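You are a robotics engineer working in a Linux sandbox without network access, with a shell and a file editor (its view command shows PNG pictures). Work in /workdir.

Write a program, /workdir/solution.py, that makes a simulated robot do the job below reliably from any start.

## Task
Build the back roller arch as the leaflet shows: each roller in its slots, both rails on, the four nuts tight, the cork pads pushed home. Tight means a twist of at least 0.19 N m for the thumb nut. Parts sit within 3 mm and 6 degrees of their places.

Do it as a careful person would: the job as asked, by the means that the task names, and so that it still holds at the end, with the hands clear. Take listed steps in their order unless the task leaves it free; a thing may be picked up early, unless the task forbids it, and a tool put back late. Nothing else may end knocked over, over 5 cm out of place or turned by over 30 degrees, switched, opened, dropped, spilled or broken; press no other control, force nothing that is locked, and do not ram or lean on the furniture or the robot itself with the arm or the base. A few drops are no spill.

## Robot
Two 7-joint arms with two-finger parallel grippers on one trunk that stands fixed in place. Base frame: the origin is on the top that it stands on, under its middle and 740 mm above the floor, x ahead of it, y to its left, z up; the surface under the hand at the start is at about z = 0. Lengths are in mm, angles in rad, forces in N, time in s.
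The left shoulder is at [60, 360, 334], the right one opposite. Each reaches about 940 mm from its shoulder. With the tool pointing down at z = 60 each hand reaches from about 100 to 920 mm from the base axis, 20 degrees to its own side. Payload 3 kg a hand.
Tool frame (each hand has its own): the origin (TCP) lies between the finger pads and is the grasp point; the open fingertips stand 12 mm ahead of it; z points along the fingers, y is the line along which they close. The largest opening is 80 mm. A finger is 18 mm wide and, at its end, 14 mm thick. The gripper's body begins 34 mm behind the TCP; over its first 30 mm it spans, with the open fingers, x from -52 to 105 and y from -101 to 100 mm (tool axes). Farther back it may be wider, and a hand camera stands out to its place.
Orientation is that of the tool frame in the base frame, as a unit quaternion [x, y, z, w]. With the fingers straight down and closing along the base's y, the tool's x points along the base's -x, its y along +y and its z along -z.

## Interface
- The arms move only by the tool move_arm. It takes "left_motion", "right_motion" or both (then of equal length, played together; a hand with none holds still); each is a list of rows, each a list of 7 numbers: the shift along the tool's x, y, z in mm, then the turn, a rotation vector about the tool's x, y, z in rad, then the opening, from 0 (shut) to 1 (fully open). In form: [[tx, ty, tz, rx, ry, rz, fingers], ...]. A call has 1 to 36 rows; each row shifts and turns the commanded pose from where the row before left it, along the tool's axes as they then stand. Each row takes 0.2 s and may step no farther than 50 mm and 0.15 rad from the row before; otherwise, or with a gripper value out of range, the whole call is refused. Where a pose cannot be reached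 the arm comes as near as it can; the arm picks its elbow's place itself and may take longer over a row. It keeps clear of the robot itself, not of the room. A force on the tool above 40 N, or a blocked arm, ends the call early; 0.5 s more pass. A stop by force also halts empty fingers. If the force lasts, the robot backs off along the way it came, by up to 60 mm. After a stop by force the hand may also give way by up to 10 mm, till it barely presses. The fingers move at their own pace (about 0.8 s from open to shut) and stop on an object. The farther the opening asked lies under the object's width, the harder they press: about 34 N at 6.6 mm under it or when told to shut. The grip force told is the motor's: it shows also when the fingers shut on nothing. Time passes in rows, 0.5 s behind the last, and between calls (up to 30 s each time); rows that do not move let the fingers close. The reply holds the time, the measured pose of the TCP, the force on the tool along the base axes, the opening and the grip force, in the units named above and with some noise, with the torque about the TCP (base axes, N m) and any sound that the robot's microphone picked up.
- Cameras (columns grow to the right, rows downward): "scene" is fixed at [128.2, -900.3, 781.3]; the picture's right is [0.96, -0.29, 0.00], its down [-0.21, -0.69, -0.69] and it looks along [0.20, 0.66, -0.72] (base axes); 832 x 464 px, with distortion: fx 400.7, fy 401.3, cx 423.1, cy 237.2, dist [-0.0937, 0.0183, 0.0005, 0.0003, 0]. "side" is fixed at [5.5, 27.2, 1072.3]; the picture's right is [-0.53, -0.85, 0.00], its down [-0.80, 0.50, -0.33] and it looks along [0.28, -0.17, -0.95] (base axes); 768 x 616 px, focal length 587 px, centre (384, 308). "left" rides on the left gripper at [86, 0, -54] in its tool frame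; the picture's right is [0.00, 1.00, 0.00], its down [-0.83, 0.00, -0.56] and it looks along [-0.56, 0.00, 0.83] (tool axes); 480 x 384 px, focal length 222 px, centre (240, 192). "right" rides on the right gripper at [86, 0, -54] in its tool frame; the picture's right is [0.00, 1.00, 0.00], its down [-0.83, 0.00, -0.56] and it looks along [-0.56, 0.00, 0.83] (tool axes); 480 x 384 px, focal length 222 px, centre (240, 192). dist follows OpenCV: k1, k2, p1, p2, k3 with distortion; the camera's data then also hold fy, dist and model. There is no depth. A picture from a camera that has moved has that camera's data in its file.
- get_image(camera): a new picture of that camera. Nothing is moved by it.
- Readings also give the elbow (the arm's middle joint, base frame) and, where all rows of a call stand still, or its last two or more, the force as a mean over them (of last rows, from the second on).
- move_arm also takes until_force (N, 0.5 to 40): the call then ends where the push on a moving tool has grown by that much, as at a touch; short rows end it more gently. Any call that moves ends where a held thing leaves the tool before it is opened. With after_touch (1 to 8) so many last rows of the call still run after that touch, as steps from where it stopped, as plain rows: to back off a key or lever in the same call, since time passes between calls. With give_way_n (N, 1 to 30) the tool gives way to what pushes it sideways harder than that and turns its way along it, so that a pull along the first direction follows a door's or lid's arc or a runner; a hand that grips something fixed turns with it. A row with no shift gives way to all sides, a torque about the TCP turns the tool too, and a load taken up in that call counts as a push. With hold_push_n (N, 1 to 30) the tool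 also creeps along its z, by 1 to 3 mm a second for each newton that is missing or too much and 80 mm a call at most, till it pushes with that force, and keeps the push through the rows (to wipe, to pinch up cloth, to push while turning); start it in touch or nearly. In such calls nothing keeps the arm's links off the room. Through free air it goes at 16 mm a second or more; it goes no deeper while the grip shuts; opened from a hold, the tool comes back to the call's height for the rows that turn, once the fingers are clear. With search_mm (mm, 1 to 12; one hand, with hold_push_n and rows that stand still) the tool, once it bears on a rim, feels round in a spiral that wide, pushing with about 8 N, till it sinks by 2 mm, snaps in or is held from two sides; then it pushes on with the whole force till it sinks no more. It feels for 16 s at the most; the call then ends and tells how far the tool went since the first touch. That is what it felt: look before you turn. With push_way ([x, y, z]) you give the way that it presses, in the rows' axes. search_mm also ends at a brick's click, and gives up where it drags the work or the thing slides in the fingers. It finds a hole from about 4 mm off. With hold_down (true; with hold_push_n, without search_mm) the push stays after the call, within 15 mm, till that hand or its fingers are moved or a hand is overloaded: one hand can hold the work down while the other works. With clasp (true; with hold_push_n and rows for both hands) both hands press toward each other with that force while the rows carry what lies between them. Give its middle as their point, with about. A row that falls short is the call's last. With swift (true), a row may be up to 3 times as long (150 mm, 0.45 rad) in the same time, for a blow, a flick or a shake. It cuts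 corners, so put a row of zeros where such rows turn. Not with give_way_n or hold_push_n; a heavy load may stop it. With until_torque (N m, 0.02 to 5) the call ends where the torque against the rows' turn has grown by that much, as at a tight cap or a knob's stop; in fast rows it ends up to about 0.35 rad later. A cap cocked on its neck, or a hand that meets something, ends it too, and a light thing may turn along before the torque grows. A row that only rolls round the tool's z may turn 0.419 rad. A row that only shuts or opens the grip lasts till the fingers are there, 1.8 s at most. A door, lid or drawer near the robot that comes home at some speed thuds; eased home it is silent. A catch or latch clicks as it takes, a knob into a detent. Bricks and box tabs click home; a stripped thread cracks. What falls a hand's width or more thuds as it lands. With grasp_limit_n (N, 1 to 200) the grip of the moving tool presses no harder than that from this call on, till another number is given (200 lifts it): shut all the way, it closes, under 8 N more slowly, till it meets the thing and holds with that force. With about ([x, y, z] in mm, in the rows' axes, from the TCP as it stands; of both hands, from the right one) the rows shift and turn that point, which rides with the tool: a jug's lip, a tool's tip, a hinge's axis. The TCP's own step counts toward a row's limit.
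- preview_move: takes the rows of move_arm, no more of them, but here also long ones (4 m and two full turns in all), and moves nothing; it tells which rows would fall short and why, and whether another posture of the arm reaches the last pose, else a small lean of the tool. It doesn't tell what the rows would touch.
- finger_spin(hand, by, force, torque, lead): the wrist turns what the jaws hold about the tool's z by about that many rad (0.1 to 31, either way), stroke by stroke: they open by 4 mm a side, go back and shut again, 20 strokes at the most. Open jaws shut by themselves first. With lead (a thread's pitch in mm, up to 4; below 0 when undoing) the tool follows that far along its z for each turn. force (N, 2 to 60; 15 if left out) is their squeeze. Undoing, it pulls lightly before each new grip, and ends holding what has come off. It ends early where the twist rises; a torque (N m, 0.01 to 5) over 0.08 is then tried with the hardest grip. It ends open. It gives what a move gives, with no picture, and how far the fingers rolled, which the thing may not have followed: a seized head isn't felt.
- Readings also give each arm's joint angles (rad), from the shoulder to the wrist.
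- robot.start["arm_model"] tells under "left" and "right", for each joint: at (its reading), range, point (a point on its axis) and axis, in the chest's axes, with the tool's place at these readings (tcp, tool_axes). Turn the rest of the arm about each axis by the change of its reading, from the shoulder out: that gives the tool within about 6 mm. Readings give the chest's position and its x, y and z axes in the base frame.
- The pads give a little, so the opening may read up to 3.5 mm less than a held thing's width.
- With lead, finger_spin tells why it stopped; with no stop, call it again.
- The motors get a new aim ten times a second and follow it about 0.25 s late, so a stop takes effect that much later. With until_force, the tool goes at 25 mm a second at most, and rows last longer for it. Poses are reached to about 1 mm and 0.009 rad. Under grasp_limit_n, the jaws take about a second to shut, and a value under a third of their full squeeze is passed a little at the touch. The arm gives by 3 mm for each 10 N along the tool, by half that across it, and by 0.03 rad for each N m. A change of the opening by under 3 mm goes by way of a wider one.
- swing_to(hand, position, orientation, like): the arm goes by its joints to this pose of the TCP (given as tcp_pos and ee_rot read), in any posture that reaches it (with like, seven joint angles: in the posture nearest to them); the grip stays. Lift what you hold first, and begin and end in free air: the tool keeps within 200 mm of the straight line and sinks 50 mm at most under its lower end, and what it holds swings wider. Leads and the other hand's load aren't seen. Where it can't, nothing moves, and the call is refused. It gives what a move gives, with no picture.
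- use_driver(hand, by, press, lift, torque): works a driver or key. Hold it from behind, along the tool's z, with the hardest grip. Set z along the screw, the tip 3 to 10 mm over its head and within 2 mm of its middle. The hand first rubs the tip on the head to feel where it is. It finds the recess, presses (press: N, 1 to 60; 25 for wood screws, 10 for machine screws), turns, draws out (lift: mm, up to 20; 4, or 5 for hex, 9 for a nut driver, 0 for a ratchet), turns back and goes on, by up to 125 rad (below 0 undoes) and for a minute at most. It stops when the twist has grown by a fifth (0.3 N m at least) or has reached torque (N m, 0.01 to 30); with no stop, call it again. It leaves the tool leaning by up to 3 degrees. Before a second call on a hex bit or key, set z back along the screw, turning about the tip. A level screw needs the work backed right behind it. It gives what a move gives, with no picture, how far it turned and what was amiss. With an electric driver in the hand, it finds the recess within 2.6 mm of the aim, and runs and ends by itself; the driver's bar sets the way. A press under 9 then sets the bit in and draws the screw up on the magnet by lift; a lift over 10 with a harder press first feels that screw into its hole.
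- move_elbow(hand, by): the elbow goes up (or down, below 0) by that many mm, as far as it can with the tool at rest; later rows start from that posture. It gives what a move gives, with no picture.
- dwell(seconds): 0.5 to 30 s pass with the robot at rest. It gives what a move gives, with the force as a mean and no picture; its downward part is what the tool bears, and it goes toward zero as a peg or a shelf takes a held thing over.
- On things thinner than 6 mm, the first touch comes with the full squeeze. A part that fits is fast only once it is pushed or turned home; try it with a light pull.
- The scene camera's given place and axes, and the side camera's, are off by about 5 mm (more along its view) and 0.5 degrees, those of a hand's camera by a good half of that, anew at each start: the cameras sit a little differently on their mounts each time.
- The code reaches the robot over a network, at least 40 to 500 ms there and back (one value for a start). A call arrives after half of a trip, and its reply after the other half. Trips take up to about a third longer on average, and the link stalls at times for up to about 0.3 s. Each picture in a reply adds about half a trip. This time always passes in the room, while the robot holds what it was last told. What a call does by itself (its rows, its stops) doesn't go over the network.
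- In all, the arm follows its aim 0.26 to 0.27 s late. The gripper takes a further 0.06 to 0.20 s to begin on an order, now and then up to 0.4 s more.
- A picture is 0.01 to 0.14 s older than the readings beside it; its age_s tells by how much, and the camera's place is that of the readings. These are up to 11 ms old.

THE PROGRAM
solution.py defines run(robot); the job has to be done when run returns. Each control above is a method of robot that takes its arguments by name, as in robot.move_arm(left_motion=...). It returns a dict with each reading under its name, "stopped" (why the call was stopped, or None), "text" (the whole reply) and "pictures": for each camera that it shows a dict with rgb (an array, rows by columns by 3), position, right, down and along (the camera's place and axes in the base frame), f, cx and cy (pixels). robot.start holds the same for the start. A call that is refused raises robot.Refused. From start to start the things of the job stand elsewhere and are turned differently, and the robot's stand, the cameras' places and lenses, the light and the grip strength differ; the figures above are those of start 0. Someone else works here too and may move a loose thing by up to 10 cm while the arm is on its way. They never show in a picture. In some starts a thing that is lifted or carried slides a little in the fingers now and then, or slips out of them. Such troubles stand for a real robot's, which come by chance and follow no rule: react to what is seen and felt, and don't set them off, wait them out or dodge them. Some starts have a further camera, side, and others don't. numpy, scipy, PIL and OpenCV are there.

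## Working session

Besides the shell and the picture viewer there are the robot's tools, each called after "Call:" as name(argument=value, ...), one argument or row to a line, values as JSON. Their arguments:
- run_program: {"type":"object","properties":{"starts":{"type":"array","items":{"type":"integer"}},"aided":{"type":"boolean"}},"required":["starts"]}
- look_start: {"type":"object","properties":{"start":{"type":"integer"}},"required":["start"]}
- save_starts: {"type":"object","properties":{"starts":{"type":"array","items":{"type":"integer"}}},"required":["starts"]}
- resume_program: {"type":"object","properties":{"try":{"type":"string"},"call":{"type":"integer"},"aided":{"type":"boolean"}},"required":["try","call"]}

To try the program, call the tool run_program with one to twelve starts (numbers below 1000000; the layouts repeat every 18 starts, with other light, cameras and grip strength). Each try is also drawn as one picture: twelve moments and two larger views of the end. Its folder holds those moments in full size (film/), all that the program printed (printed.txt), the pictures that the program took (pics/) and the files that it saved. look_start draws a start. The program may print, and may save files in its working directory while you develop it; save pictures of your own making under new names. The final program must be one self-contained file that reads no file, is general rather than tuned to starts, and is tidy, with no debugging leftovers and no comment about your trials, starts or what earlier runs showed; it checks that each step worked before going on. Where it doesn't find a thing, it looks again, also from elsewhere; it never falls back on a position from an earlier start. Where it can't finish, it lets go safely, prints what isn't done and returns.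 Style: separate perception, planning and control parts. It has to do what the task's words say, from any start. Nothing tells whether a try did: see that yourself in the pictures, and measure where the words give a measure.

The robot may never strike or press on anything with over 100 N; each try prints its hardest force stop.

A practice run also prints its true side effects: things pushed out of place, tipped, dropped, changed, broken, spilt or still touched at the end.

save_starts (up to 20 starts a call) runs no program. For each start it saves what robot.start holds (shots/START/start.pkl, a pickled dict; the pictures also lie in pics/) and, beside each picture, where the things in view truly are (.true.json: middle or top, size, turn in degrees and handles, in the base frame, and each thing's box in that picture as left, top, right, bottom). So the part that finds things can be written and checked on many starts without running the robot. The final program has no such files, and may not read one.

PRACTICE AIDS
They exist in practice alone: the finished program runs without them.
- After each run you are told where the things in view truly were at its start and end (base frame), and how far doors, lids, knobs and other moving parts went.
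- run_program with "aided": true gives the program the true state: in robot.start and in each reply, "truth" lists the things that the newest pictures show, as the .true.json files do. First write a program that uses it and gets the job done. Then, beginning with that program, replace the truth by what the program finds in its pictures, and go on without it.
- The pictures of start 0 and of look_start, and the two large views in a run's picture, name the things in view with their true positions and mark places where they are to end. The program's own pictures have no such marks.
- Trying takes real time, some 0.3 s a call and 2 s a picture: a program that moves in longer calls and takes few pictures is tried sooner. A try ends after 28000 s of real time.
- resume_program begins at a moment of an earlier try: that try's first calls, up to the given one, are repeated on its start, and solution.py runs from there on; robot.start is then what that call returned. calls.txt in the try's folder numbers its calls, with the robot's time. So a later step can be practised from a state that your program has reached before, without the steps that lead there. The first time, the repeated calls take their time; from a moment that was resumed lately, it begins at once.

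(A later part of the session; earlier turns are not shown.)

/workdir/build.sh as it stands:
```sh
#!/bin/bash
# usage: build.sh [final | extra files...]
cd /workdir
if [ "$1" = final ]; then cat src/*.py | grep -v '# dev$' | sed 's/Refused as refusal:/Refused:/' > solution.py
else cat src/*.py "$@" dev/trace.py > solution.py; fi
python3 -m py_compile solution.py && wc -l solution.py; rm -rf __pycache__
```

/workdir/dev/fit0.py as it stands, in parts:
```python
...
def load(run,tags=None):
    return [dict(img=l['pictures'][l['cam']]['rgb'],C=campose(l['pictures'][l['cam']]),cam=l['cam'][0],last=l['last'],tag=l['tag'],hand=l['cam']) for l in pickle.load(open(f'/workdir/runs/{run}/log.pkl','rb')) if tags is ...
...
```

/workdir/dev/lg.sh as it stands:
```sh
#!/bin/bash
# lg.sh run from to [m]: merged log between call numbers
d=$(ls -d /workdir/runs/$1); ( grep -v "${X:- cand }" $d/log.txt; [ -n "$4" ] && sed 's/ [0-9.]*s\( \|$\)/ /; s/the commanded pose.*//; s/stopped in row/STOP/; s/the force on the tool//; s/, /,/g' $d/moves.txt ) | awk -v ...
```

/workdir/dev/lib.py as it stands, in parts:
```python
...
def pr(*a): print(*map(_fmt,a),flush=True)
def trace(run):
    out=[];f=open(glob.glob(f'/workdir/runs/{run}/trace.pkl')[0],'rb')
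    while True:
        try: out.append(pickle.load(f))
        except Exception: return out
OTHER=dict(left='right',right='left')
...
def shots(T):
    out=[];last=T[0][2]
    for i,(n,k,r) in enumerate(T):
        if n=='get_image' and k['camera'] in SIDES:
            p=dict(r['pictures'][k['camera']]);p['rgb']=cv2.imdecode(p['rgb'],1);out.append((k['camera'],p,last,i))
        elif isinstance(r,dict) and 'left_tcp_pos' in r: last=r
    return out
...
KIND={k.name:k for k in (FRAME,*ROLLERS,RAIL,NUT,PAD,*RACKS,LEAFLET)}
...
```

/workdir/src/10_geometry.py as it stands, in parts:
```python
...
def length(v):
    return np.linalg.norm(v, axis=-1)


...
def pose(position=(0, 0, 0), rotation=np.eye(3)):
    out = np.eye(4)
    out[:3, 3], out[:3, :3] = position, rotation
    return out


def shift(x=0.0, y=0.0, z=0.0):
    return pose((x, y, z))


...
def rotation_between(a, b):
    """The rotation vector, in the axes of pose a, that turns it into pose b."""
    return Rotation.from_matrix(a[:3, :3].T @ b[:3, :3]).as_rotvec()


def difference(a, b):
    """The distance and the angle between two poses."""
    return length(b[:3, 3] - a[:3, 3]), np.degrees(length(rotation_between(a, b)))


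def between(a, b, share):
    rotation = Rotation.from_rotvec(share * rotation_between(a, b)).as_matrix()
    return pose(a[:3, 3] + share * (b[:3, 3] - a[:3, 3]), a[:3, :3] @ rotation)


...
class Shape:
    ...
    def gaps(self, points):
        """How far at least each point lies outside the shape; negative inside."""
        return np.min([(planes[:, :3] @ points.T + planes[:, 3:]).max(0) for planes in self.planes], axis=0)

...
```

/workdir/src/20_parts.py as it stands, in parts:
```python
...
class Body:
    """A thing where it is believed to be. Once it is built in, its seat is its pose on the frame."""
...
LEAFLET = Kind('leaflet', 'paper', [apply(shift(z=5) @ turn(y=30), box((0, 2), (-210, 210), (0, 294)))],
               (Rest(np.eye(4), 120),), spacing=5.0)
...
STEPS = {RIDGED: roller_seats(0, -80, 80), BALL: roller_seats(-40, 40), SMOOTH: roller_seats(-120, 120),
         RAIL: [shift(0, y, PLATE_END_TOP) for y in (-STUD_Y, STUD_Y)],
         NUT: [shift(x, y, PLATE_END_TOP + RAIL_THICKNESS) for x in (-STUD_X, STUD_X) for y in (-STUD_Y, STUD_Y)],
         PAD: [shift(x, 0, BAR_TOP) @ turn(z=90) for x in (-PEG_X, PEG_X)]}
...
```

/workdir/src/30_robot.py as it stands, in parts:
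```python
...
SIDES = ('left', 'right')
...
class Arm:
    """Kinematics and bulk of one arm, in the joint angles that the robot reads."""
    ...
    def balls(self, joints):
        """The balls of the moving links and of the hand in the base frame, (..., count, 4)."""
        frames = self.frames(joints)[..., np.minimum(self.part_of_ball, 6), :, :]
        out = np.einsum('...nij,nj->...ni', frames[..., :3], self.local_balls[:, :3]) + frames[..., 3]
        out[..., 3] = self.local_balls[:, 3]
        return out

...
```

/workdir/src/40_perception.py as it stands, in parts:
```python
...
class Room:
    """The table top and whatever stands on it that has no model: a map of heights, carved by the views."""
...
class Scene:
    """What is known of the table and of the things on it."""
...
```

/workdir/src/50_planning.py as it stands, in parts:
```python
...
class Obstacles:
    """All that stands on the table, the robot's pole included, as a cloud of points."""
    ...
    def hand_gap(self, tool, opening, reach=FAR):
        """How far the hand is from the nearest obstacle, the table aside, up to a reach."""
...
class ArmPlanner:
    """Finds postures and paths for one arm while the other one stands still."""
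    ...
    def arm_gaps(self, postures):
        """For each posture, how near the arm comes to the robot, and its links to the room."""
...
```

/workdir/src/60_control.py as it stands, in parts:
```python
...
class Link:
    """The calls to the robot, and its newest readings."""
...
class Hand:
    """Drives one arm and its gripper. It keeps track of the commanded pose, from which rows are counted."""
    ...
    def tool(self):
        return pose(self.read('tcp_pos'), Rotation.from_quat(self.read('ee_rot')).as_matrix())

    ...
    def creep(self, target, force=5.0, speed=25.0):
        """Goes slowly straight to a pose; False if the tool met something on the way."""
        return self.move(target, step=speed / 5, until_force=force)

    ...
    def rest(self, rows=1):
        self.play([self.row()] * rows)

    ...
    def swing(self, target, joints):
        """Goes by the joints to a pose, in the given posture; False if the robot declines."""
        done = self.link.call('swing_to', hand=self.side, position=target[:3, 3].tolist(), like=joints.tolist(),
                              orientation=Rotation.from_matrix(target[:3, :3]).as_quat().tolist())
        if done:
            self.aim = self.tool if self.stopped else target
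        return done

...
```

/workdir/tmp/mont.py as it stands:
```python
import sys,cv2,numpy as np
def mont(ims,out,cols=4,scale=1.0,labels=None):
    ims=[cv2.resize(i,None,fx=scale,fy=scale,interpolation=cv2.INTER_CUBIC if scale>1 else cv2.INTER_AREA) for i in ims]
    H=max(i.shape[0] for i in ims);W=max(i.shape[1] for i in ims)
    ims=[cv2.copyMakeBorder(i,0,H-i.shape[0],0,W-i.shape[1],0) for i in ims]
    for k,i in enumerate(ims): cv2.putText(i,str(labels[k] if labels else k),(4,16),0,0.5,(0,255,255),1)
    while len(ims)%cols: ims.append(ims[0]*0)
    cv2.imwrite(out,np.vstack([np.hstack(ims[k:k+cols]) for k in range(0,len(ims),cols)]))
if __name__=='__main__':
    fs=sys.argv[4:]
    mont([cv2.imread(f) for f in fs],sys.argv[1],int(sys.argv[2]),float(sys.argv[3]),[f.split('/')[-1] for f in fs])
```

```bash
cd /workdir/dev; sed -i 's/| cut -c1-${W:-190}/| cut -c1-${W:-170} | uniq/' lg.sh; cat > t16.py <<'E'
from lib import *
for run in sys.argv[1:]:
  T=trace(run);aim={};out=[];prev={}
  from collections import defaultdict
  st=defaultdict(list)
  for i,(n,k,r) in enumerate(T):
    if n not in('move_arm','swing_to') or not isinstance(r,dict): continue
    h=k.get('hand') or ('left' if 'left_motion' in k else 'right');m=pose(r[h+'_tcp_pos'],Rotation.from_quat(r[h+'_ee_rot']).as_matrix())
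    if n=='swing_to': aim[h]=pose(k['position'],Rotation.from_quat(k['orientation']).as_matrix());ty='swing'
    elif h in aim:
        a0=aim[h]
        for row in k[h+'_motion']: aim[h]=aim[h]@pose(row[:3],Rotation.from_rotvec(row[3:6]).as_matrix())
        d,an=difference(a0,aim[h]);ty='rest' if d<1e-6 and an<1e-6 else 'creep' if 'until_force' in k else 'small' if d<3 and an<3 else 'move'
    else: continue
    if r['stopped']: del aim[h];continue
    e=m[:3,3]-aim[h][:3,3];w=rotation_between(aim[h],m)*1000
    st[ty+('<'+prev[h] if ty=='rest' else '')].append((length(e[:2]),abs(e[2]),abs(w[2]),length(w[:2])));prev[h]=ty
    if 413<=i<=422 and run.endswith('45'): print(i,ty,e.round(1),w.round(0),r[h+'_ee_rot'])
  for ty,v in sorted(st.items()): print(run,ty,len(v),np.median(v,0),np.percentile(v,90,axis=0))
E
python3 t16.py 015_start45 015_start50
```

```text
413 swing [ 0.7 -0.1 -0.2] [-0.  2. -2.] [0.7, 0.712, 0.038, 0.036]
414 rest [ 0.7 -0.1 -0.2] [-0.  2. -2.] [0.7, 0.712, 0.038, 0.036]
416 move [0.6 0.5 0.3] [ 5. -1.  3.] [0.7, 0.712, 0.034, 0.036]
417 small [ 0.2 -0.6  0.4] [ 1. -0. -0.] [0.698, 0.714, 0.039, 0.038]
418 small [-0.2  0.1  0.3] [-3.  0. -3.] [0.698, 0.714, 0.039, 0.038]
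419 creep [-0.6 -0.7  0.8] [-0.  4.  2.] [0.701, 0.711, 0.038, 0.034]
420 rest [-0.7 -0.6  0.5] [-0.  4.  5.] [0.702, 0.71, 0.038, 0.034]
421 creep [-0.1 -0.3 -0.2] [-6.  3.  2.] [0.698, 0.714, 0.039, 0.039]
422 rest [-0.3 -0.2 -0.6] [-6.  3.  5.] [0.699, 0.713, 0.039, 0.039]
015_start45 creep 24 [0.54 0.43 2.15 3.9 ] [0.97 0.93 3.98 6.16]
015_start45 move 33 [0.66 0.46 1.93 3.47] [1.32 1.11 4.03 5.63]
015_start45 rest<creep 22 [0.5  0.31 2.22 3.91] [0.95 0.83 4.76 6.1 ]
015_start45 rest<move 3 [1.06 0.84 2.87 4.9 ] [1.07 1.29 3.51 5.3 ]
015_start45 rest<rest 5 [0.47 0.21 0.8  1.75] [0.61 0.96 3.86 4.08]
015_start45 rest<small 8 [0.86 0.27 1.95 3.17] [0.97 0.61 3.52 3.89]
015_start45 rest<swing 93 [0.36 0.21 1.77 2.93] [0.65 0.44 3.44 4.83]
015_start45 small 55 [0.65 0.29 2.27 3.08] [1.1  0.89 3.84 5.14]
015_start45 swing 177 [0.53 0.23 1.81 2.94] [0.91 0.51 4.07 5.4 ]
015_start50 creep 34 [0.82 0.51 2.51 4.1 ] [1.88 1.08 3.74 6.07]
015_start50 move 47 [0.94 0.61 2.16 2.81] [1.9  1.2  4.5  4.46]
015_start50 rest<creep 31 [0.87 0.6  2.36 3.34] [1.88 1.   4.8  5.53]
015_start50 rest<move 5 [2.24 0.57 2.36 1.81] [2.38 1.75 3.94 4.05]
015_start50 rest<rest 6 [0.38 0.15 0.94 3.3 ] [0.7  0.47 2.97 4.8 ]
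015_start50 rest<small 12 [0.59 0.3  2.59 3.39] [1.33 0.91 5.26 4.11]
015_start50 rest<swing 52 [0.35 0.2  1.47 2.54] [0.81 0.39 3.89 3.88]
015_start50 small 72 [0.77 0.4  2.15 3.86] [1.28 1.07 4.61 6.37]
015_start50 swing 96 [0.45 0.26 1.64 2.9 ] [0.84 0.58 3.18 4.96]
```

```bash
cd /workdir; export W=130; L=dev/lg.sh; X='cand\|fit frame' $L 015_start52 318 545;echo;  X='cand\|fit frame' $L 015_start40 426 500; echo; X='cand\|fit frame' $L 015_start45 336 385
```

```text
#318 fit smooth<336.5 -303.7 36.9|2.7 0.6 0.2> [0.52 0.72] sup 0.67 s 0.53 1 ERR [ 0.5 -0.7 -0.1] yaw 0.7 tilt 0
#318 seat error [0.52 0.69]
#318 PLAN rail<453.7 -200.4 0.0|-88.2> right <454.4 -222.4 54.0|91.8> -> [ 0. 66.] <398.4 -203.5 95.9|92.4> 6.34
#322 fit rail<453.8 -200.7 0.0|-88.2> [0.32 0.00] sup 0.79 s 0.55 1 ERR [-0.2 -0.7 0. ]
#331 fit rail<397.4 -170.7 142.1|-87.7 -3.3 -0.6> [10.77 3.34] sup 0.90 col None spr 1.77 17 ERR [ 0.6 11.8 0.1] yaw 0.3 tilt 1
#345 fit rail<397.4 -170.7 68.6|-87.5 -1.9 -0.4> [10.89 2.13] sup 0.42 s 0.74 17 ERR [-0.5 23.1 0.6] yaw 0.5 tilt 4
#349 lowered 0 height 24.71 tipping 0.01 [-0.1 -0.4 0.6]
#358 fit rail<397.9 -196.2 52.4|-88.1 -1.9 0.3> [15.05 2.03] sup 0.40 s 0.85 17 ERR [-0.3 10.6 0.4] yaw -0.1 tilt 1
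#362 lowered 1 height 21.93 tipping -0.13 [-0.3 -0.4 -0.2]
#367 lowered 2 height 21.93 tipping -0.04 [ 0.3 -0.5 0.9]
#372 lowered 3 height 21.93 tipping 0.10 [ 0. -0.8 1.1]
#377 lowered 4 height 21.63 tipping 0.01 [ 0.2 0.1 -0.1]
#382 lowered 5 height 21.63 tipping -0.08 [ 0.6 -1.2 1. ]
#391 fit rail<395.4 -193.9 55.4|-87.8 0.4 -0.4> [11.88 0.66] sup 0.69 s 0.83 17 ERR [ 0.6 -0.1 0.4] yaw 0.2 tilt 1
#395 lowered 6 height 20.73 tipping 0.06 [-0.1 0.5 0.3]
#400 lowered 7 height 19.53 tipping -0.01 [ 0.9 -0.4 0.4]
#405 lowered 8 height 20.03 tipping 0.06 [ 0. -0.5 0.1]
#410 lowered 9 height 17.33 tipping -0.06 [-0.1 4.1 -1.4]
#412 SETBACK a rail would not go onto its seat
#421 fit rail<506.2 -604.0 47.4|-150.5 -6.1 1.5> [6.34 6.25] sup 0.88 col None spr 6.35 1 ERR [-0.7 -0. 0.2] yaw 0.5 tilt 6
#429 PLAN rail<510.0 -600.0 0.0|30.0> right <529.1 -589.0 54.0|30.0> -> [ 0. 66.] <396.9 -159.3 95.9|92.4> 5.56
#432 fit rail<509.7 -599.7 0.0|30.2> [0.46 0.17] sup 0.91 s 0.49 1 ERR [-0.3 -0.7 0. ]
#439 lost rail<510.2 -599.3 50.0|30.6 0.1 0.1>
#439 SETBACK a rail slipped out of the fingers
#445 found rail<514.2 -599.0 -0.0|29.1> 0.88
#445 PLAN rail<514.2 -599.0 -0.0|29.1> right <533.4 -588.3 54.0|29.1> -> [ 0. 66.] <396.9 -159.3 95.9|92.4> 5.56
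#449 fit rail<513.6 -599.6 -0.0|29.1> [0.91 0.02] sup 0.89 s 0.49 1 ERR [-0.4 -0.6 -0. ]
#460 fit rail<397.1 -172.8 138.9|92.4 -3.2 0.3> [8.79 3.42] sup 0.82 s 1.74 17 ERR [0.3 3.7 0.9] yaw 0.4 tilt 4
#469 fit rail<398.6 -179.2 139.1|91.8 -3.3 0.2> [0.62 0.19] sup 0.79 s 1.75 1 ERR [0.7 3.3 0. ] yaw -0.2 tilt 4
#472 no route
#482 fit rail<398.6 -190.0 69.3|91.7 -0.4 0.3> [3.66 0.41] sup 0.69 s 1.28 1 ERR [-0.2 -0.2 1.3] yaw -0.3 tilt 1
#486 lowered 0 height 11.13 tipping 0.05 [-0.2 0.3 -0.2]
#493 fit rail<398.1 -185.8 30.9|-88.4 -0.1 0.0> [1.13 0.12] sup 0.69 s 0.71 1 ERR [0.1 0.2 0.9]
#493 seat error [1.13 0.12]
#493 PLAN rail<213.6 -181.2 0.0|87.9> left <212.1 -203.1 53.9|-92.1 -0.0 6.0> -> [ 0. -66.] <265.9 -212.2 95.9|-88.4 -0.0 6.0> 7.2
#498 fit rail<213.3 -180.8 0.0|87.9> [0.47 0.00] sup 0.82 s 0.52 1 ERR [-0.7 0.2 0. ]
#508 fit rail<266.9 -192.2 142.1|91.9 -0.1 -1.2> [1.17 0.71] sup 0.92 s 1.59 1 ERR [-0.6 -1.3 0.1] yaw -0.1 tilt 1
#508 no route
#525 fit rail<266.0 -202.4 137.7|90.1 19.2 0.8> [11.76 19.74] sup 0.58 s 6.70 17 ERR [-3.7 4.2 11.2] yaw 2.1 tilt 28
#528 no route
#530 fit rail<266.0 -190.3 66.7|91.6 -1.2 -0.6> [1.60 1.28] sup 0.69 s 7.09 1 ERR [-4.2 -0.9 8.7] yaw 1.6 tilt 10
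#534 lowered 0 height 22.38 tipping -0.02 [0. 0. 0.8]
#535 no route
#537 fit rail<266.3 -188.4 55.8|91.5 -0.4 -0.8> [1.89 1.30] sup 0.61 s 7.13 1 ERR [-4.1 -1.6 7.8] yaw 1.5 tilt 9
#541 lowered 1 height 22.99 tipping 0.10 [1.3 0.5 0.9]

#426 fit smooth<339.3 -213.6 37.1|176.9 0.6 0.4> [0.54 0.76] sup 0.76 s 0.44 1 ERR [0.3 0.4 0.1]
#426 seat error [0.54 0.63]
#426 PLAN rail<213.0 -67.4 0.0|-85.8> left <213.9 -89.4 53.9|-85.8 -0.0 6.0> -> [ 0. 66.] <277.7 -112.0 95.9|-93.2 -0.0 6.0> 6.33
#434 fit rail<213.9 -67.2 0.0|-85.9> [0.95 0.10] sup 0.82 s 0.49 1 ERR [-0.1 -0.2 0. ]
#444 fit rail<279.0 -92.5 141.6|-93.2 -0.0 -0.3> [0.85 0.48] sup 0.93 s 1.74 1 ERR [ 0.2 -1.5 0.6]
#455 fit rail<278.7 -91.0 67.8|-93.1 -0.3 -0.0> [1.06 0.12] sup 0.83 s 1.25 1 ERR [-0.3 0.2 0.8] yaw -0.1 tilt 1
#459 lowered 0 height 18.65 tipping 0.01 [-0.4 1.2 -0.5]
#468 fit rail<279.7 -90.8 55.7|-92.9 -0.0 0.3> [0.51 0.54] sup 0.63 s 0.73 1 ERR [ 0.5 -0.8 -0.3]
#472 lowered 1 height 18.58 tipping 0.02 [ 0.6 1.3 -0.9]
#477 lowered 2 height 19.18 tipping 0.00 [-1. -0.4 -0.5]
#482 lowered 3 height 12.48 tipping -0.00 [ 0.3 -1.5 1.2]
#489 fit rail<280.1 -90.3 30.6|87.0 -0.1 0.2> [0.94 0.25] sup 0.68 s 1.07 1 ERR [ 0.2 -0.3 0.6]
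#489 seat error [0.94 0.25]
#489 PLAN shove rail<480.2 -66.0 0.0|-90.6> right <481.9 -214.5 31.2|-0.6 15.0 -0.0> [ 0.77 80. 0. ] 17.19
#491 REFUSED swing_to it found no way there; nothing moved
#498 fit rail<480.0 -65.8 0.0|-90.6> [0.22 0.07] sup 0.00 s 56.80 1 ERR [ 48. -10.8 0. ] yaw 2.4 tilt 0
#498 lost rail<480.2 -66.0 0.0|-90.6>
#498 SETBACK something has been moved
#500 SETBACK an arm was stopped on its way

#336 fit smooth<363.4 -279.7 37.1|-0.6 0.0 0.1> [0.52 0.14] sup 0.63 s 0.50 1 ERR [0.4 0.3 0.1]
#336 seat error [0.52 0.13]
#336 PLAN rail<183.3 -244.5 0.0|-90.1> left <183.3 -222.5 54.0|-90.1> -> [ 0. 66.] <430.2 -138.2 95.9|-90.5> 5.97
#344 fit rail<183.8 -244.5 0.0|-90.1> [0.51 0.08] sup 0.91 s 0.52 1 ERR [-0.2 0.5 0. ]
#352 REFUSED swing_to it found no way there; nothing moved
#354 REFUSED swing_to it found no way there; nothing moved
#356 REFUSED swing_to it found no way there; nothing moved
#358 REFUSED swing_to it found no way there; nothing moved
#360 REFUSED swing_to it found no way there; nothing moved
#363 fit rail<429.3 -161.3 143.4|-90.4 0.9 -0.6> [1.46 0.71] sup 0.73 s 1.56 1 ERR [-0.4 -1.7 0.4] yaw -0.4 tilt 1
#374 fit rail<430.0 -159.1 68.1|-90.4 0.1 -0.2> [1.56 0.14] sup 0.71 s 0.77 1 ERR [ 0.1 -0.1 1.1]
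#378 lowered 0 height 11.04 tipping 0.02 [-0.7 -0.4 0.6]
#385 fit rail<429.8 -160.8 31.5|-90.7 -0.3 -0.0> [1.71 0.30] sup 0.61 s 0.74 4 ERR [-0.2 0.4 1.5]
#385 seat error [1.71 0.30]
#385 PLAN shove rail<472.8 -180.3 0.0|-89.0> right <473.7 -50.4 41.2|1.0 15.0 -0.0> [ 1.82 -99.98 -0. ] 17.05
```

```bash
cd /workdir; export W=150; L=dev/lg.sh; $L 015_start40 245 260 m | grep -v 'move_'; echo;  $L 015_start40 268 275 m | grep -v 'move_';  $L 015_start40 293 295 m; $L 015_start40 320 322 m; echo; $L 015_start40 497 500 m; grep '#532.*cand rail' runs/015_start40/log.txt | cut -c1-120 | head -4
```

```text
#245 swing r 0 <555.1 -366.5 176.9|-16.7 1.9 1.2> F [-0.7,0.8,-0.3] M [0.02,-0.02,0.02] gap 27.8 
#246 swing r 0 <564.3 -485.6 82.4|-92.3 -0.0 -0.2> F [0.3,-1.4,0.1] M [0.04,0.01,-0.02] gap 27.8 
#248 fit smooth<564.5 -486.2 17.0|-92.6> [0.77 0.44] sup 0.62 s 0.16 1 ERR [-0.5 -0.2 -1. ] yaw -0.6 tilt 0
#256 swing r 0 <572.2 -332.6 87.1|-25.6 2.2 -0.6> F [0.1,0.3,-0.9] M [-0.04,0.0,-0.06] gap 12.6 
#257 swing r 0 <535.1 -188.4 105.5|41.5 3.7 1.3> F [0.5,-0.3,-1.0] M [-0.02,-0.01,-0.02] gap 12.6 
#258 swing r 0 <497.6 -116.0 123.6|84.5 -3.3 2.6> F [-0.1,-0.9,-1.3] M [0.08,0.02,-0.06] gap 12.6 the right wrist leant on something,up to 22 N stoppe
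#259 SETBACK an arm was stopped on its way
#260 swing r 0 <535.9 -191.2 109.9|63.0 -2.2 2.5> F [0.0,0.8,-0.3] M [0.0,0.0,-0.02] gap 12.6 

#272 PLAN smooth<570.0 -450.0 18.0|0.0> right <570.0 -450.0 24.0|0.0> -> [120. 0.] <359.3 25.6 43.1|175.8 -0.0 8.0> 4.80
#273 swing r 0 <569.9 -450.3 83.9|0.2 -0.2 -0.0> F [0.2,-0.6,-0.4] M [0.02,0.02,0.01] gap 27.9 
#275 lost smooth<570.0 -450.0 18.0|0.0>
#275 SETBACK something has been moved
#293 swing r 0 <537.9 -187.9 156.9|88.3 1.6 3.5> F [-0.3,-0.6,-0.9] M [0.0,0.03,0.0] gap 12.8 
#294 swing r 0 <516.8 -143.4 155.3|104.1 0.7 3.3> F [1.8,-6.2,1.1] M [0.35,-0.02,-0.13] gap 12.8 stopped (right hand): passed its limit at 40 N (the r
#295 move_ r 4 <516.5 -143.6 155.6|104.2 0.8 3.3> F [1.7,-3.7,-0.5] M [0.24,-0.11,-0.16] gap 12.8 
#295 SETBACK an arm was stopped on its way
#320 swing r 0 <528.1 -171.6 157.0|88.3 1.7 3.4> F [0.3,0.2,-0.7] M [0.04,0.02,0.01] gap 13.1 
#321 swing r 0 <513.2 -144.5 154.9|98.8 1.8 3.1> F [1.4,-5.1,0.8] M [0.26,-0.02,-0.13] gap 13.1 stopped (right hand): passed its limit at 40 N (the re
#322 move_ r 4 <513.3 -144.4 154.7|98.8 1.7 3.2> F [2.4,-4.9,0.8] M [0.25,-0.04,-0.14] gap 13.1 
#322 SETBACK an arm was stopped on its way

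#497 move_ r 1 <482.2 -214.8 81.5|-0.7 15.1 0.0> F [-0.5,-0.4,0.3] M [-0.03,0.03,0.0] gap 0.0 
#498 fit rail<480.0 -65.8 0.0|-90.6> [0.22 0.07] sup 0.00 s 56.80 1 ERR [ 48. -10.8 0. ] yaw 2.4 tilt 0
#498 lost rail<480.2 -66.0 0.0|-90.6>
#498 SETBACK something has been moved
#499 swing r 0 <482.7 -108.5 174.0|22.7 2.4 1.6> F [1.6,-8.7,2.4] M [0.48,-0.04,-0.42] gap 3.6 stopped (right hand): passed its limit at 45 N (the rea
#500 move_ r 4 <482.2 -108.6 174.1|22.7 2.5 1.4> F [0.0,-9.3,3.2] M [0.55,-0.08,-0.41] gap 0.0 
#500 SETBACK an arm was stopped on its way
916 #532    cand rail<433.1 -43.0 -0.0|87.3 0.0 0.0> score 0.64 sup 0.16 col 0.91 spr 0.46
916 #532    cand rail<433.5 -29.7 -0.0|87.2 0.0 0.0> score 0.60 sup 0.03 col 0.91 spr 2.41
916 #532    cand rail<126.9 -818.6 -0.0|-85.0 0.0 0.0> score 0.28 sup 0.12 col 0.78 spr 0.71
916 #532    cand rail<166.3 -773.0 0.0|91.0 -0.0 -0.0> score 0.26 sup 0.02 col 0.67 spr 7.76
```

```bash
cd /workdir/dev; cat >> lib.py <<'E'
def scene_at(run,call):
    f=open(glob.glob(f'/workdir/runs/{run}/scenes.pkl')[0],'rb');room=Room.__new__(Room);vars(room).update(pickle.load(f));last=None
    while True:
        try: x=pickle.load(f)
        except Exception: break
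        if x[0]<=call or last is None: last=x
    S=Scene();S.room=room
    for n,p,s in last[1]:
        b=Body(KIND[n],p);S.bodies.append(b)
        if s is not None: b.seat=[q for q in STEPS[b.kind] if np.allclose(q,s)][0]
    S.frame=S.bodies[0]
    for s,(m,t) in last[2].items(): S.cameras[s].mount,S.cameras[s].tints=m,list(t)
    return S
def armsof(T):
    st=T[0][2];return {s:Arm(st['arm_model'][s],st['chest position']) for s in SIDES}
E
cat > t17.py <<'E'
from lib import *
run='015_start40';T=trace(run);arms=armsof(T)
for c in (258,294,321,499):
    S=scene_at(run,c);A=arms['right'];O=Obstacles([b.cloud for b in S.bodies if b.kind is LEAFLET])
    q0=[np.array(r['right_joint angles']) for n,k,r in T[:c] if isinstance(r,dict) and 't' in r and 'right_joint angles' in r][-1];q=np.array(T[c][2]['right_joint angles']);q1=np.array(T[c][1]['like'])
    print(c,q0,q,q1,'share',(q-q0)/(q1-q0),T[c][1]['position'])
    for qq in [q]+list(np.linspace(q0,q1,9)):
        b=A.balls(qq);g=O.gaps(b[:,:3],200)-b[:,3];j=np.argmin(g[A.part_of_ball<7]);print('%d:%.0f/%.0f'%(A.part_of_ball[j],g[j],O.hand_gap(A.tool(qq),20)),end=' ')
    print()
E
python3 t17.py; grep '#258' ../runs/015_start40/moves.txt | cut -c130-
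```

```text
258 [ 0.27  0.3   0.08  2.33 -0.05  0.58 -0.34] [ 0.31  0.23  0.18  2.39  0.06  0.53 -1.04] [ 0.67  0.2   0.26  2.35 -0.19  0.73 -2.  ] share [ 0.12  0.64  0.56  3.39 -0.76 -0.37  0.42] [359.311149102742, 25.63828003760433, 143.10912905162644]
6:52/5 6:27/-13 6:32/-12 6:42/-5 6:60/15 6:83/30 6:112/30 0:140/30 0:140/30 0:140/30 
294 [ 0.32  0.19  0.03  2.32 -0.01  0.7  -1.18] [ 0.34  0.18  0.1   2.33 -0.03  0.68 -1.35] [ 0.67  0.2   0.26  2.35 -0.19  0.73 -2.  ] share [ 0.08 -0.6   0.29  0.5   0.09 -0.65  0.21] [359.311149102742, 25.63828003760433, 143.10912905162644]
6:51/2 6:31/-12 6:44/-2 6:60/10 6:80/25 6:104/30 6:131/30 0:140/30 0:140/30 0:140/30 
321 [ 0.26  0.18  0.12  2.33 -0.04  0.7  -1.13] [ 0.28  0.18  0.16  2.35 -0.07  0.68 -1.23] [ 0.67  0.2   0.26  2.35 -0.19  0.73 -2.  ] share [ 0.05 -0.26  0.3   0.78  0.19 -0.54  0.11] [359.311149102742, 25.63828003760433, 143.10912905162644]
6:53/6 6:40/-5 6:52/5 6:68/17 6:88/30 6:110/30 6:136/30 0:140/30 0:140/30 0:140/30 
499 [0.21 0.29 0.1  2.4  0.08 0.7  0.25] [0.31 0.1  0.22 2.39 0.02 0.69 0.12] [ 0.45  0.1   0.16  2.37 -0.02  0.71  0.1 ] share [ 0.43  0.97  1.89  0.1   0.65 -1.42  0.88] [467.8737166392734, -73.06663374328147, 184.04597159625155]
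6:122/30 6:58/25 6:66/28 6:75/30 6:85/30 6:96/30 6:104/30 6:114/30 6:124/30 6:136/30 
ant on something, up to 22 N stopped (right hand): the force on the tool passed its limit at 40 N (the readings are from after the stop); the commanded pose is
```

```bash
cd /workdir/dev; ls ../runs/015_start40/film; cat > pics.py <<'E'
from lib import *
T=trace(sys.argv[1]);cs=[int(a) for a in sys.argv[2:]];sh=shots(T);ims=[];lab=[]
for c in cs:
    s,p,l,i=min(sh,key=lambda x:abs(x[3]-c));ims.append(p['rgb'][...,::-1].copy());lab.append(s[0]+str(i))
mont(ims,'/workdir/tmp/m.png',min(3,len(ims)) if len(ims)!=4 else 2,1.0 if len(ims)>2 else 1.4,lab)
E
python3 - <<'E'
from lib import *
S=scene_at('015_start40',258)
for b in S.bodies:
    if b.kind is LEAFLET: pr(b)
a=cv2.imread('/workdir/shots/4/pics/000_scene.png');T=trace('015_start40')
for c in (258,294,499): print(T[c][2]['left_tcp_pos'],T[c][2]['left_elbow'],T[c][2]['right_elbow'])
fs=sorted(glob.glob('/workdir/runs/015_start40/film/*'));mont([a,cv2.imread(fs[7])],'/workdir/tmp/m.png',2,0.9)
E
```

```text
00_0s.png
01_35s.png
02_62s.png
03_117s.png
04_170s.png
05_223s.png
06_322s.png
07_405s.png
08_562s.png
09_772s.png
10_856s.png
11_982s.png
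leaflet<517.4 -64.7 0.0|0.4 0.0 -0.0>
[279.4, 791.1, 348.5] [68.0, 378.5, 658.9] [200.9, -299.2, 625.1]
[279.9, 790.8, 348.4] [68.0, 378.5, 658.9] [187.3, -307.0, 628.0]
[278.9, 790.5, 348.4] [67.2, 374.6, 660.6] [163.3, -309.4, 642.2]
```

View /workdir/tmp/m.png

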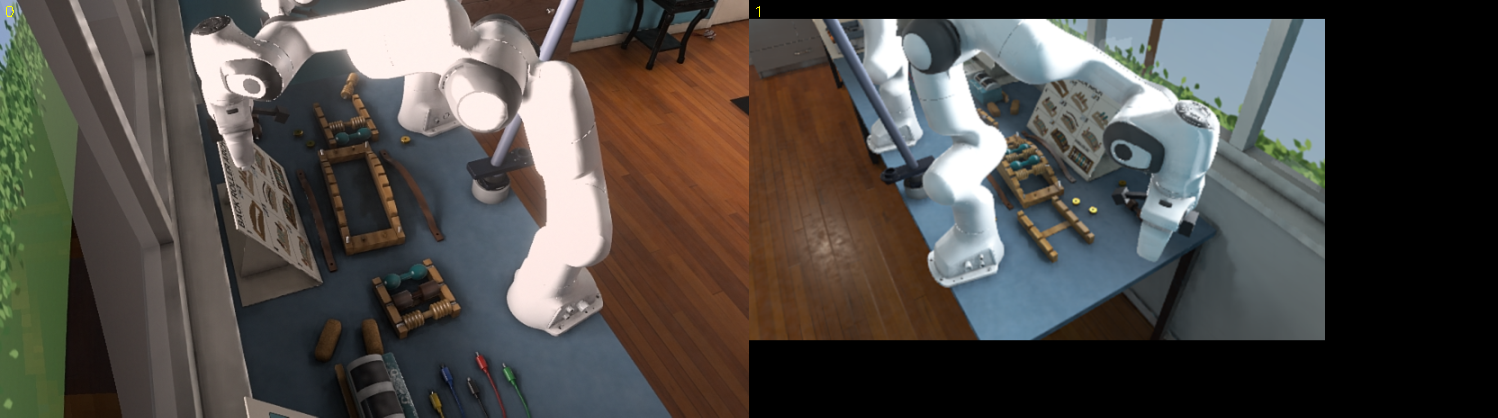

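```bash
cd /workdir/dev; python3 - <<'E'
from lib import *
T=trace('015_start40');print(T[499][1],T[499][2]['text'][-330:])
open('exp2.py','w').write('''
def run(robot):
    link = Link(robot); h = Hand(link, 'right'); k = %r
    t0, q0 = h.tool, h.joints
    goal = pose(k['position'], Rotation.from_quat(k['orientation']).as_matrix())
    robot.get_image(camera='scene')
    for s in np.linspace(0.1, 1, 10):
        if not h.creep(between(t0, goal, s), force=4): break
    robot.get_image(camera='scene'); robot.get_image(camera='right')
    h.creep(t0); h.swing(t0, q0)
    h.swing(goal, np.array(k['like'])); robot.get_image(camera='scene'); robot.get_image(camera='right')
    h.rest(5); h.creep(shift(z=10) @ h.aim); h.creep(shift(x=-10) @ h.aim)
'''%T[499][1])
E
sed -n 497,501p ../runs/015_start40/calls.txt | cut -c1-100; cd ..; ./build.sh dev/exp2.py
```

```text
{'hand': 'right', 'position': [467.8737166392734, -73.06663374328147, 184.04597159625155], 'like': [0.4509515435077762, 0.09695688612808302, 0.16082718997355835, 2.3657964130439164, -0.018984599029359332, 0.7149479801851939, 0.10225999999997537], 'orientation': [-0.2587796257083334, 0.9657787111071577, -0.004517015168838788, -0.01685773010866567]} right_elbow: [163.3, -309.4, 642.2]
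chest position: [-0.1, 0.0, 333.9]
chest axes: [[1.0, 0.0001, 0.0], [-0.0001, 1.0, 0.0], [0.0, 0.0, 1.0]]
stops so far: 4, the hardest at 45 N
stopped (right hand): the force on the tool passed its limit at 45 N (the readings are from after the stop); the commanded pose is now the measured one
497 874.5 s get_image
498 876.7 s swing_to
499 878.4 s move_arm
500 878.5 s get_image
501 881.2 s swing_to
2154 solution.py
```

Call:
resume_program(
  try="015_start40",
  call=497,
  aided=true,
)

```text
start 40: the program ran to its end; ended at 941 s after 25 calls; force stops 5, the hardest at 46 N; side effects: arch leaflet is still touched; picture: runs/016_start40/film.png
truly, at the start (base frame, mm): arch frame middle [351.0, -95.0, 37.0], turned -94.0 degrees; smooth roller middle [328.0, 261.0, 24.0], turned -85.0 degrees; ridged roller middle [323.0, 316.0, 24.0], turned -85.0 degrees; ball roller middle [295.0, -321.0, 24.0], turned -90.0 degrees; ridged roller middle [295.0, -377.0, 24.0], turned -90.0 degrees; ball roller middle [332.0, 204.0, 24.0], turned -85.0 degrees; ridged roller middle [225.0, -579.0, 18.0], turned 148.0 degrees; smooth roller middle [565.0, -486.0, 18.0], turned -2.0 degrees; curved rail middle [214.0, -67.0, 26.0], turned -86.0 degrees; cork pad middle [455.0, 329.0, 14.0], turned 174.0 degrees; curved rail middle [480.0, -66.0, 26.0], turned -91.0 degrees; cork pad middle [545.0, 297.0, 14.0], turned -36.0 degrees; thumb nut middle [444.0, -406.0, 8.0], turned -94.0 degrees; thumb nut middle [615.0, -352.0, 8.0], turned -27.0 degrees; thumb nut middle [147.0, -267.0, 8.0], turned 87.0 degrees; thumb nut middle [421.0, -343.0, 8.0], turned 108.0 degrees
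truly, at the end (base frame, mm): arch frame middle [282.0, -81.0, 37.0], turned -89.0 degrees; smooth roller middle [304.0, 266.0, 24.0], turned -80.0 degrees; ridged roller middle [284.0, -161.0, 54.0], turned -89.0 degrees; ball roller middle [281.0, -41.0, 64.0], turned 91.0 degrees; ridged roller middle [280.0, -2.0, 54.0], turned -89.0 degrees; ball roller middle [282.0, -121.0, 64.0], turned 91.0 degrees; ridged roller middle [281.0, -82.0, 68.0], turned -89.0 degrees; smooth roller middle [570.0, -485.0, 18.0], turned 90.0 degrees; curved rail middle [198.0, -67.0, 26.0], turned -89.0 degrees; cork pad middle [410.0, 370.0, 14.0], turned 101.0 degrees; curved rail middle [368.0, -31.0, 26.0], turned -88.0 degrees; cork pad middle [540.0, 353.0, 14.0], turned -95.0 degrees; thumb nut middle [444.0, -406.0, 8.0], turned -94.0 degrees; thumb nut middle [615.0, -352.0, 8.0], turned -27.0 degrees; thumb nut middle [147.0, -267.0, 8.0], turned 87.0 degrees; thumb nut middle [421.0, -343.0, 8.0], turned 108.0 degrees
```

```bash
cd /workdir; dev/lg.sh 016_start40 0 30 m | cut -c1-140; cut -d' ' -f4- runs/015_start40/calls.txt | sort | uniq -c; cut -d' ' -f4- runs/015_start50/calls.txt | sort | uniq -c; tail -2 runs/015_start40/calls.txt;  tail -2 runs/015_start40/moves.txt | cut -c1-60; head -3 runs/015_start40/calls.txt
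```

```text
#2 move_ r 16 <298.3 -718.6 332.6|-53.7 0.6 -0.2> F [0.3,-0.6,0.5] M [-0.03,-0.02,-0.01] gap 0.1 
#3 move_ r 16 <318.9 -646.2 316.4|-44.6 0.9 -0.2> F [0.0,-0.5,0.0] M [-0.02,-0.02,0.03] gap 0.1 
#4 move_ r 16 <336.2 -575.1 301.7|-35.3 0.9 -0.2> F [0.0,-0.1,-0.1] M [-0.02,0.02,-0.03] gap 0.1 
#5 move_ r 16 <355.1 -504.5 284.8|-25.7 1.2 -0.3> F [0.7,-0.7,0.6] M [-0.04,-0.03,-0.05] gap 0.1 
#6 move_ r 16 <372.9 -432.1 269.7|-16.7 1.1 -0.2> F [0.0,0.2,-0.4] M [-0.01,-0.01,-0.01] gap 0.1 
#7 move_ r 16 <392.6 -360.3 253.5|-7.5 1.5 -0.3> F [-0.4,-0.5,-0.2] M [0.05,0.02,0.02] gap 0.1 
#8 move_ r 16 <411.4 -288.9 238.6|1.9 1.6 0.1> F [0.2,-0.2,-0.7] M [0.02,0.03,0.02] gap 0.1 
#9 move_ r 16 <431.1 -216.8 220.8|11.1 1.8 -0.1> F [-0.8,0.1,-0.3] M [-0.03,0.0,0.0] gap 0.1 
#10 move_ r 16 <450.5 -145.6 206.4|20.6 1.9 0.2> F [-0.2,0.6,0.3] M [-0.01,0.0,-0.01] gap 0.1 
#11 move_ r 16 <469.2 -72.4 190.6|29.5 2.1 0.2> F [-0.1,0.1,-0.1] M [0.01,0.02,0.02] gap 0.1 
#14 move_ r 36 <423.6 -242.6 227.5|7.9 1.8 0.4> F [0.2,-0.2,0.3] M [0.0,-0.01,0.03] gap 0.1 
#15 move_ r 36 <377.8 -413.5 266.2|-14.0 1.5 -0.1> F [-0.5,-0.6,0.7] M [0.0,0.0,0.02] gap 0.1 
#16 move_ r 36 <334.1 -583.2 303.6|-36.0 0.8 0.1> F [-0.5,-0.6,-0.5] M [-0.03,0.0,0.01] gap 0.1 
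#17 move_ r 36 <289.3 -753.2 343.6|-58.2 0.5 -0.3> F [-0.2,0.0,-0.6] M [-0.02,-0.03,0.01] gap 0.1 
#18 move_ r 8 <279.4 -792.1 352.0|-62.9 0.5 -0.2> F [0.1,-0.5,0.6] M [-0.02,0.02,0.0] gap 0.1 
#19 swing r 0 <279.8 -790.6 348.7|-62.9 0.2 0.0> F [0.1,0.0,-0.3] M [-0.04,-0.01,-0.01] gap 0.1 
#20 swing r 0 <495.1 -112.8 198.1|23.7 -0.1 1.4> F [-0.1,-6.2,1.9] M [0.55,-0.11,-0.28] gap 0.1 stopped (right hand): passed its limit at 46
#23 move_ r 5 <495.1 -113.1 198.2|23.7 0.1 1.3> F [-0.1,-7.4,2.8] M [0.63,-0.16,-0.33] gap 0.1 
#24 move_ r 3 <494.0 -111.3 205.9|24.1 0.6 0.8> F [0.1,-1.3,-0.7] M [0.05,0.05,-0.05] gap 0.1 
#25 move_ r 3 <484.9 -112.3 207.2|24.0 0.5 0.9> F [-0.4,-1.8,-0.1] M [0.11,-0.02,-0.06] gap 0.1 
#25 real 26.19 cpu 0.19
     89 get_image
    310 move_arm
    157 swing_to
     78 get_image
    466 move_arm
     96 swing_to
555 975.9 s get_image
556 982.2 s swing_to
976 #563 move_ r 1 <384.1 -306.9 261.4|59.9 14.1 0.2> F [0.9
982 #565 swing r 0 <279.1 -790.5 348.4|-63.2 0.7 -0.2> F [0.
1 1.2 s move_arm
2 2.3 s move_arm
3 4.3 s swing_to
```

```bash
cd /workdir; ls runs/016_start40/pics | grep png; python3 tmp/mont.py tmp/m.png 2 1 $(ls runs/016_start40/pics/*.png | tail -2)
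```

```text
549_left.png
550_scene.png
561_scene.png
562_right.png
570_scene.png
571_right.png
```

View /workdir/tmp/m.png

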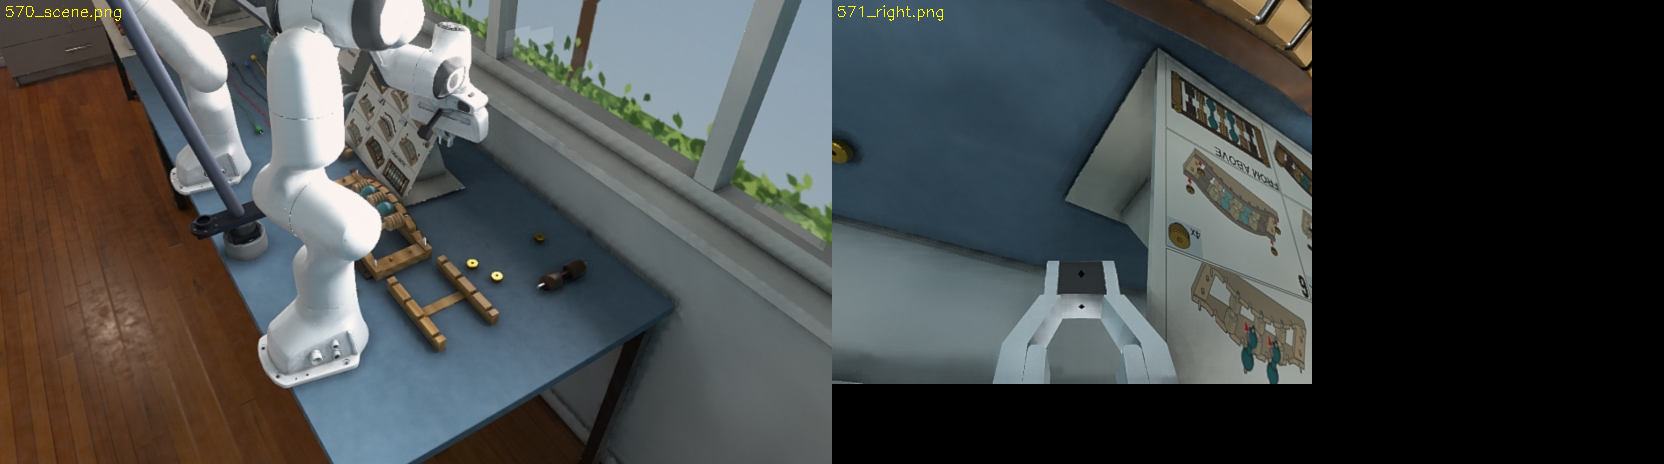

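```bash
cd /workdir/dev; cat > t18.py <<'E'
from lib import *
ok=[]
for run in sorted(glob.glob('/workdir/runs/'+sys.argv[1])):
    T=trace(run.split('/')[-1]);arms=armsof(T);last=T[0][2];seen=set()
    for i,(n,k,r) in enumerate(T):
        if n=='swing_to':
            h=k['hand'];A=arms[h];q=np.array(k['like']);q0=np.array(last[h+'_joint angles']);o=OTHER[h]
            P=ArmPlanner(A,q0,Obstacles([]),arms[o],np.array(last[o+'_joint angles']))
            room=np.minimum(q-A.low,A.high-q);L=np.linspace(q0,q,15);tl=A.tool(L)
            dev=max(difference(between(tl[0],tl[-1],s),t)[1] for s,t in zip(np.linspace(0,1,15),tl))
            row=(room.min(),room.argmin(),P.arm_gaps(L).min(),min(P.obstacles.hand_gap(t,30,60) for t in tl),dev,np.abs(q-q0).max())
            if isinstance(r,str):
                if tuple(q.round(2)) not in seen: pr(run[-7:],i,h[0],tl[0][:3,3].round(),tl[-1][:3,3].round(),q,*row)
                seen.add(tuple(q.round(2)))
            else: ok.append(row+(np.abs(np.array(r[h+'_joint angles'])-q).max()*(not r['stopped']),))
        if isinstance(r,dict) and 'left_tcp_pos' in r: last=r
ok=np.array(ok);print(A.low,A.high);print(np.percentile(ok,[0,1,5,50,95,99,100],axis=0))
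E
python3 t18.py '015*'
```

```text
start40 53 l [362. 130. 690.] [187. 552. 788.] [-0.33 -1.32 -0.13  2.25 -0.58  1.05  0.02] 0.41 1 32.00 60.00 3.26 0.66
start40 99 r [ 288. -785.  301.] [ 279. -791.  349.] [-1.1  -0.2  -0.    2.25  0.    1.1   0.  ] 0.79 3 -34.15 60.00 1.43 1.03
start40 162 l [279. 790. 348.] [247. 510. 636.] [-0.74 -1.15  0.08  2.29 -0.09  1.49 -0.25] 0.58 1 32.00 60.00 1.96 0.95
start40 231 l [595.  56. 705.] [291. 463. 716.] [-0.8  -1.07  0.02  2.13  0.44  1.47  0.05] 0.65 1 31.91 60.00 9.67 1.46
start40 491 l [ 273. -112.  156.] [266. 199. 752.] [ 0.05 -1.14  0.18  2.1   0.36  1.32 -0.35] 0.59 1 32.00 60.00 9.75 1.33
start45 53 l [369. 129. 742.] [184. 556. 802.] [-0.32 -1.28 -0.13  2.2  -0.61  1.09 -0.09] 0.44 1 32.00 60.00 4.16 0.79
start45 237 r [ 298. -407.   74.] [ 456. -278.  146.] [ 0.73 -0.09 -0.56  2.76 -1.05  0.38 -1.97] 0.28 3 32.00 60.00 7.42 1.13
start45 239 r [ 370. -157.  178.] [ 364. -120.  165.] [ 0.77 -0.08 -0.04  2.62 -0.29  0.81 -2.18] 0.41 3 32.00 60.00 13.36 1.55
start45 240 r [ 370. -157.  178.] [ 430. -130.  171.] [ 0.69 -0.06 -0.11  2.65 -0.67  0.51 -2.15] 0.38 3 32.00 60.00 7.45 1.17
start45 271 l [599. 459. 772.] [ 414. -226.  792.] [0.28 0.12 0.79 1.24 0.16 0.76 0.23] 1.14 3 32.00 60.00 5.84 0.84
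start45 352 r [ 270. -795.  301.] [ 279. -791.  349.] [-1.1  -0.2  -0.    2.25  0.    1.1   0.  ] 0.79 3 -3.77 60.00 1.93 1.12
start45 483 l [192.  64. 262.] [216. 389. 590.] [ 0.03 -1.41  0.22  2.5  -0.45  1.67 -1.56] 0.32 1 31.72 60.00 7.32 0.86
start50 132 r [ 291. -475.   74.] [ 570. -190.  260.] [ 1.82  0.39 -1.21  2.46  1.37 -0.24 -1.25] 0.34 5 31.81 60.00 8.19 0.91
start50 135 r [ 381. -744.  191.] [ 325. -259.  154.] [-0.43 -0.61  0.86  3.01  1.07  0.85 -0.71] 0.02 3 31.78 60.00 25.35 1.92
start50 641 r [ 446. -566.   64.] [ 276. -358.  159.] [-1.94  0.3   2.14  2.78  2.66 -0.57 -1.4 ] 0.00 5 17.01 60.00 19.31 2.53
start50 642 r [ 446. -566.   64.] [ 373. -432.  120.] [-1.54  0.3   1.57  2.74  2.02 -0.36 -1.19] 0.21 5 31.72 60.00 11.50 1.89
start50 645 r [ 471. -515.   70.] [ 351. -415.  128.] [-1.63  0.29  1.7   2.75  2.19 -0.41 -1.25] 0.17 5 31.72 60.00 6.28 1.42
start50 646 r [ 471. -515.   70.] [ 414. -458.  103.] [-1.32  0.29  1.26  2.71  1.72 -0.25 -1.1 ] 0.33 3 32.00 60.00 2.92 0.95
start52 655 l [293. 503. 311.] [258. 351. 659.] [-0.22 -1.16 -0.05  2.21  0.33  1.69  0.6 ] 0.56 1 32.00 60.00 5.29 0.55
[-2.86 -1.73 -2.86  0.1  -2.86 -0.58 -3.65] [2.86 1.73 2.86 3.04 2.86 3.12 2.08]
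[[  0.     0.     7.31  26.86   0.     0.01   0.  ]
 [  0.03   0.    11.72  42.53   0.     0.03   0.  ]
 [  0.08   1.    16.15  60.     0.14   0.25   0.  ]
 [  0.67   3.    32.    60.     2.45   0.87   0.02]
 [  1.17   3.    32.    60.    42.54   2.39   0.1 ]
 [  1.36   6.    32.    60.   179.7    3.49   0.24]
 [  1.46   6.    32.    60.   180.     4.4    0.6 ]]
```

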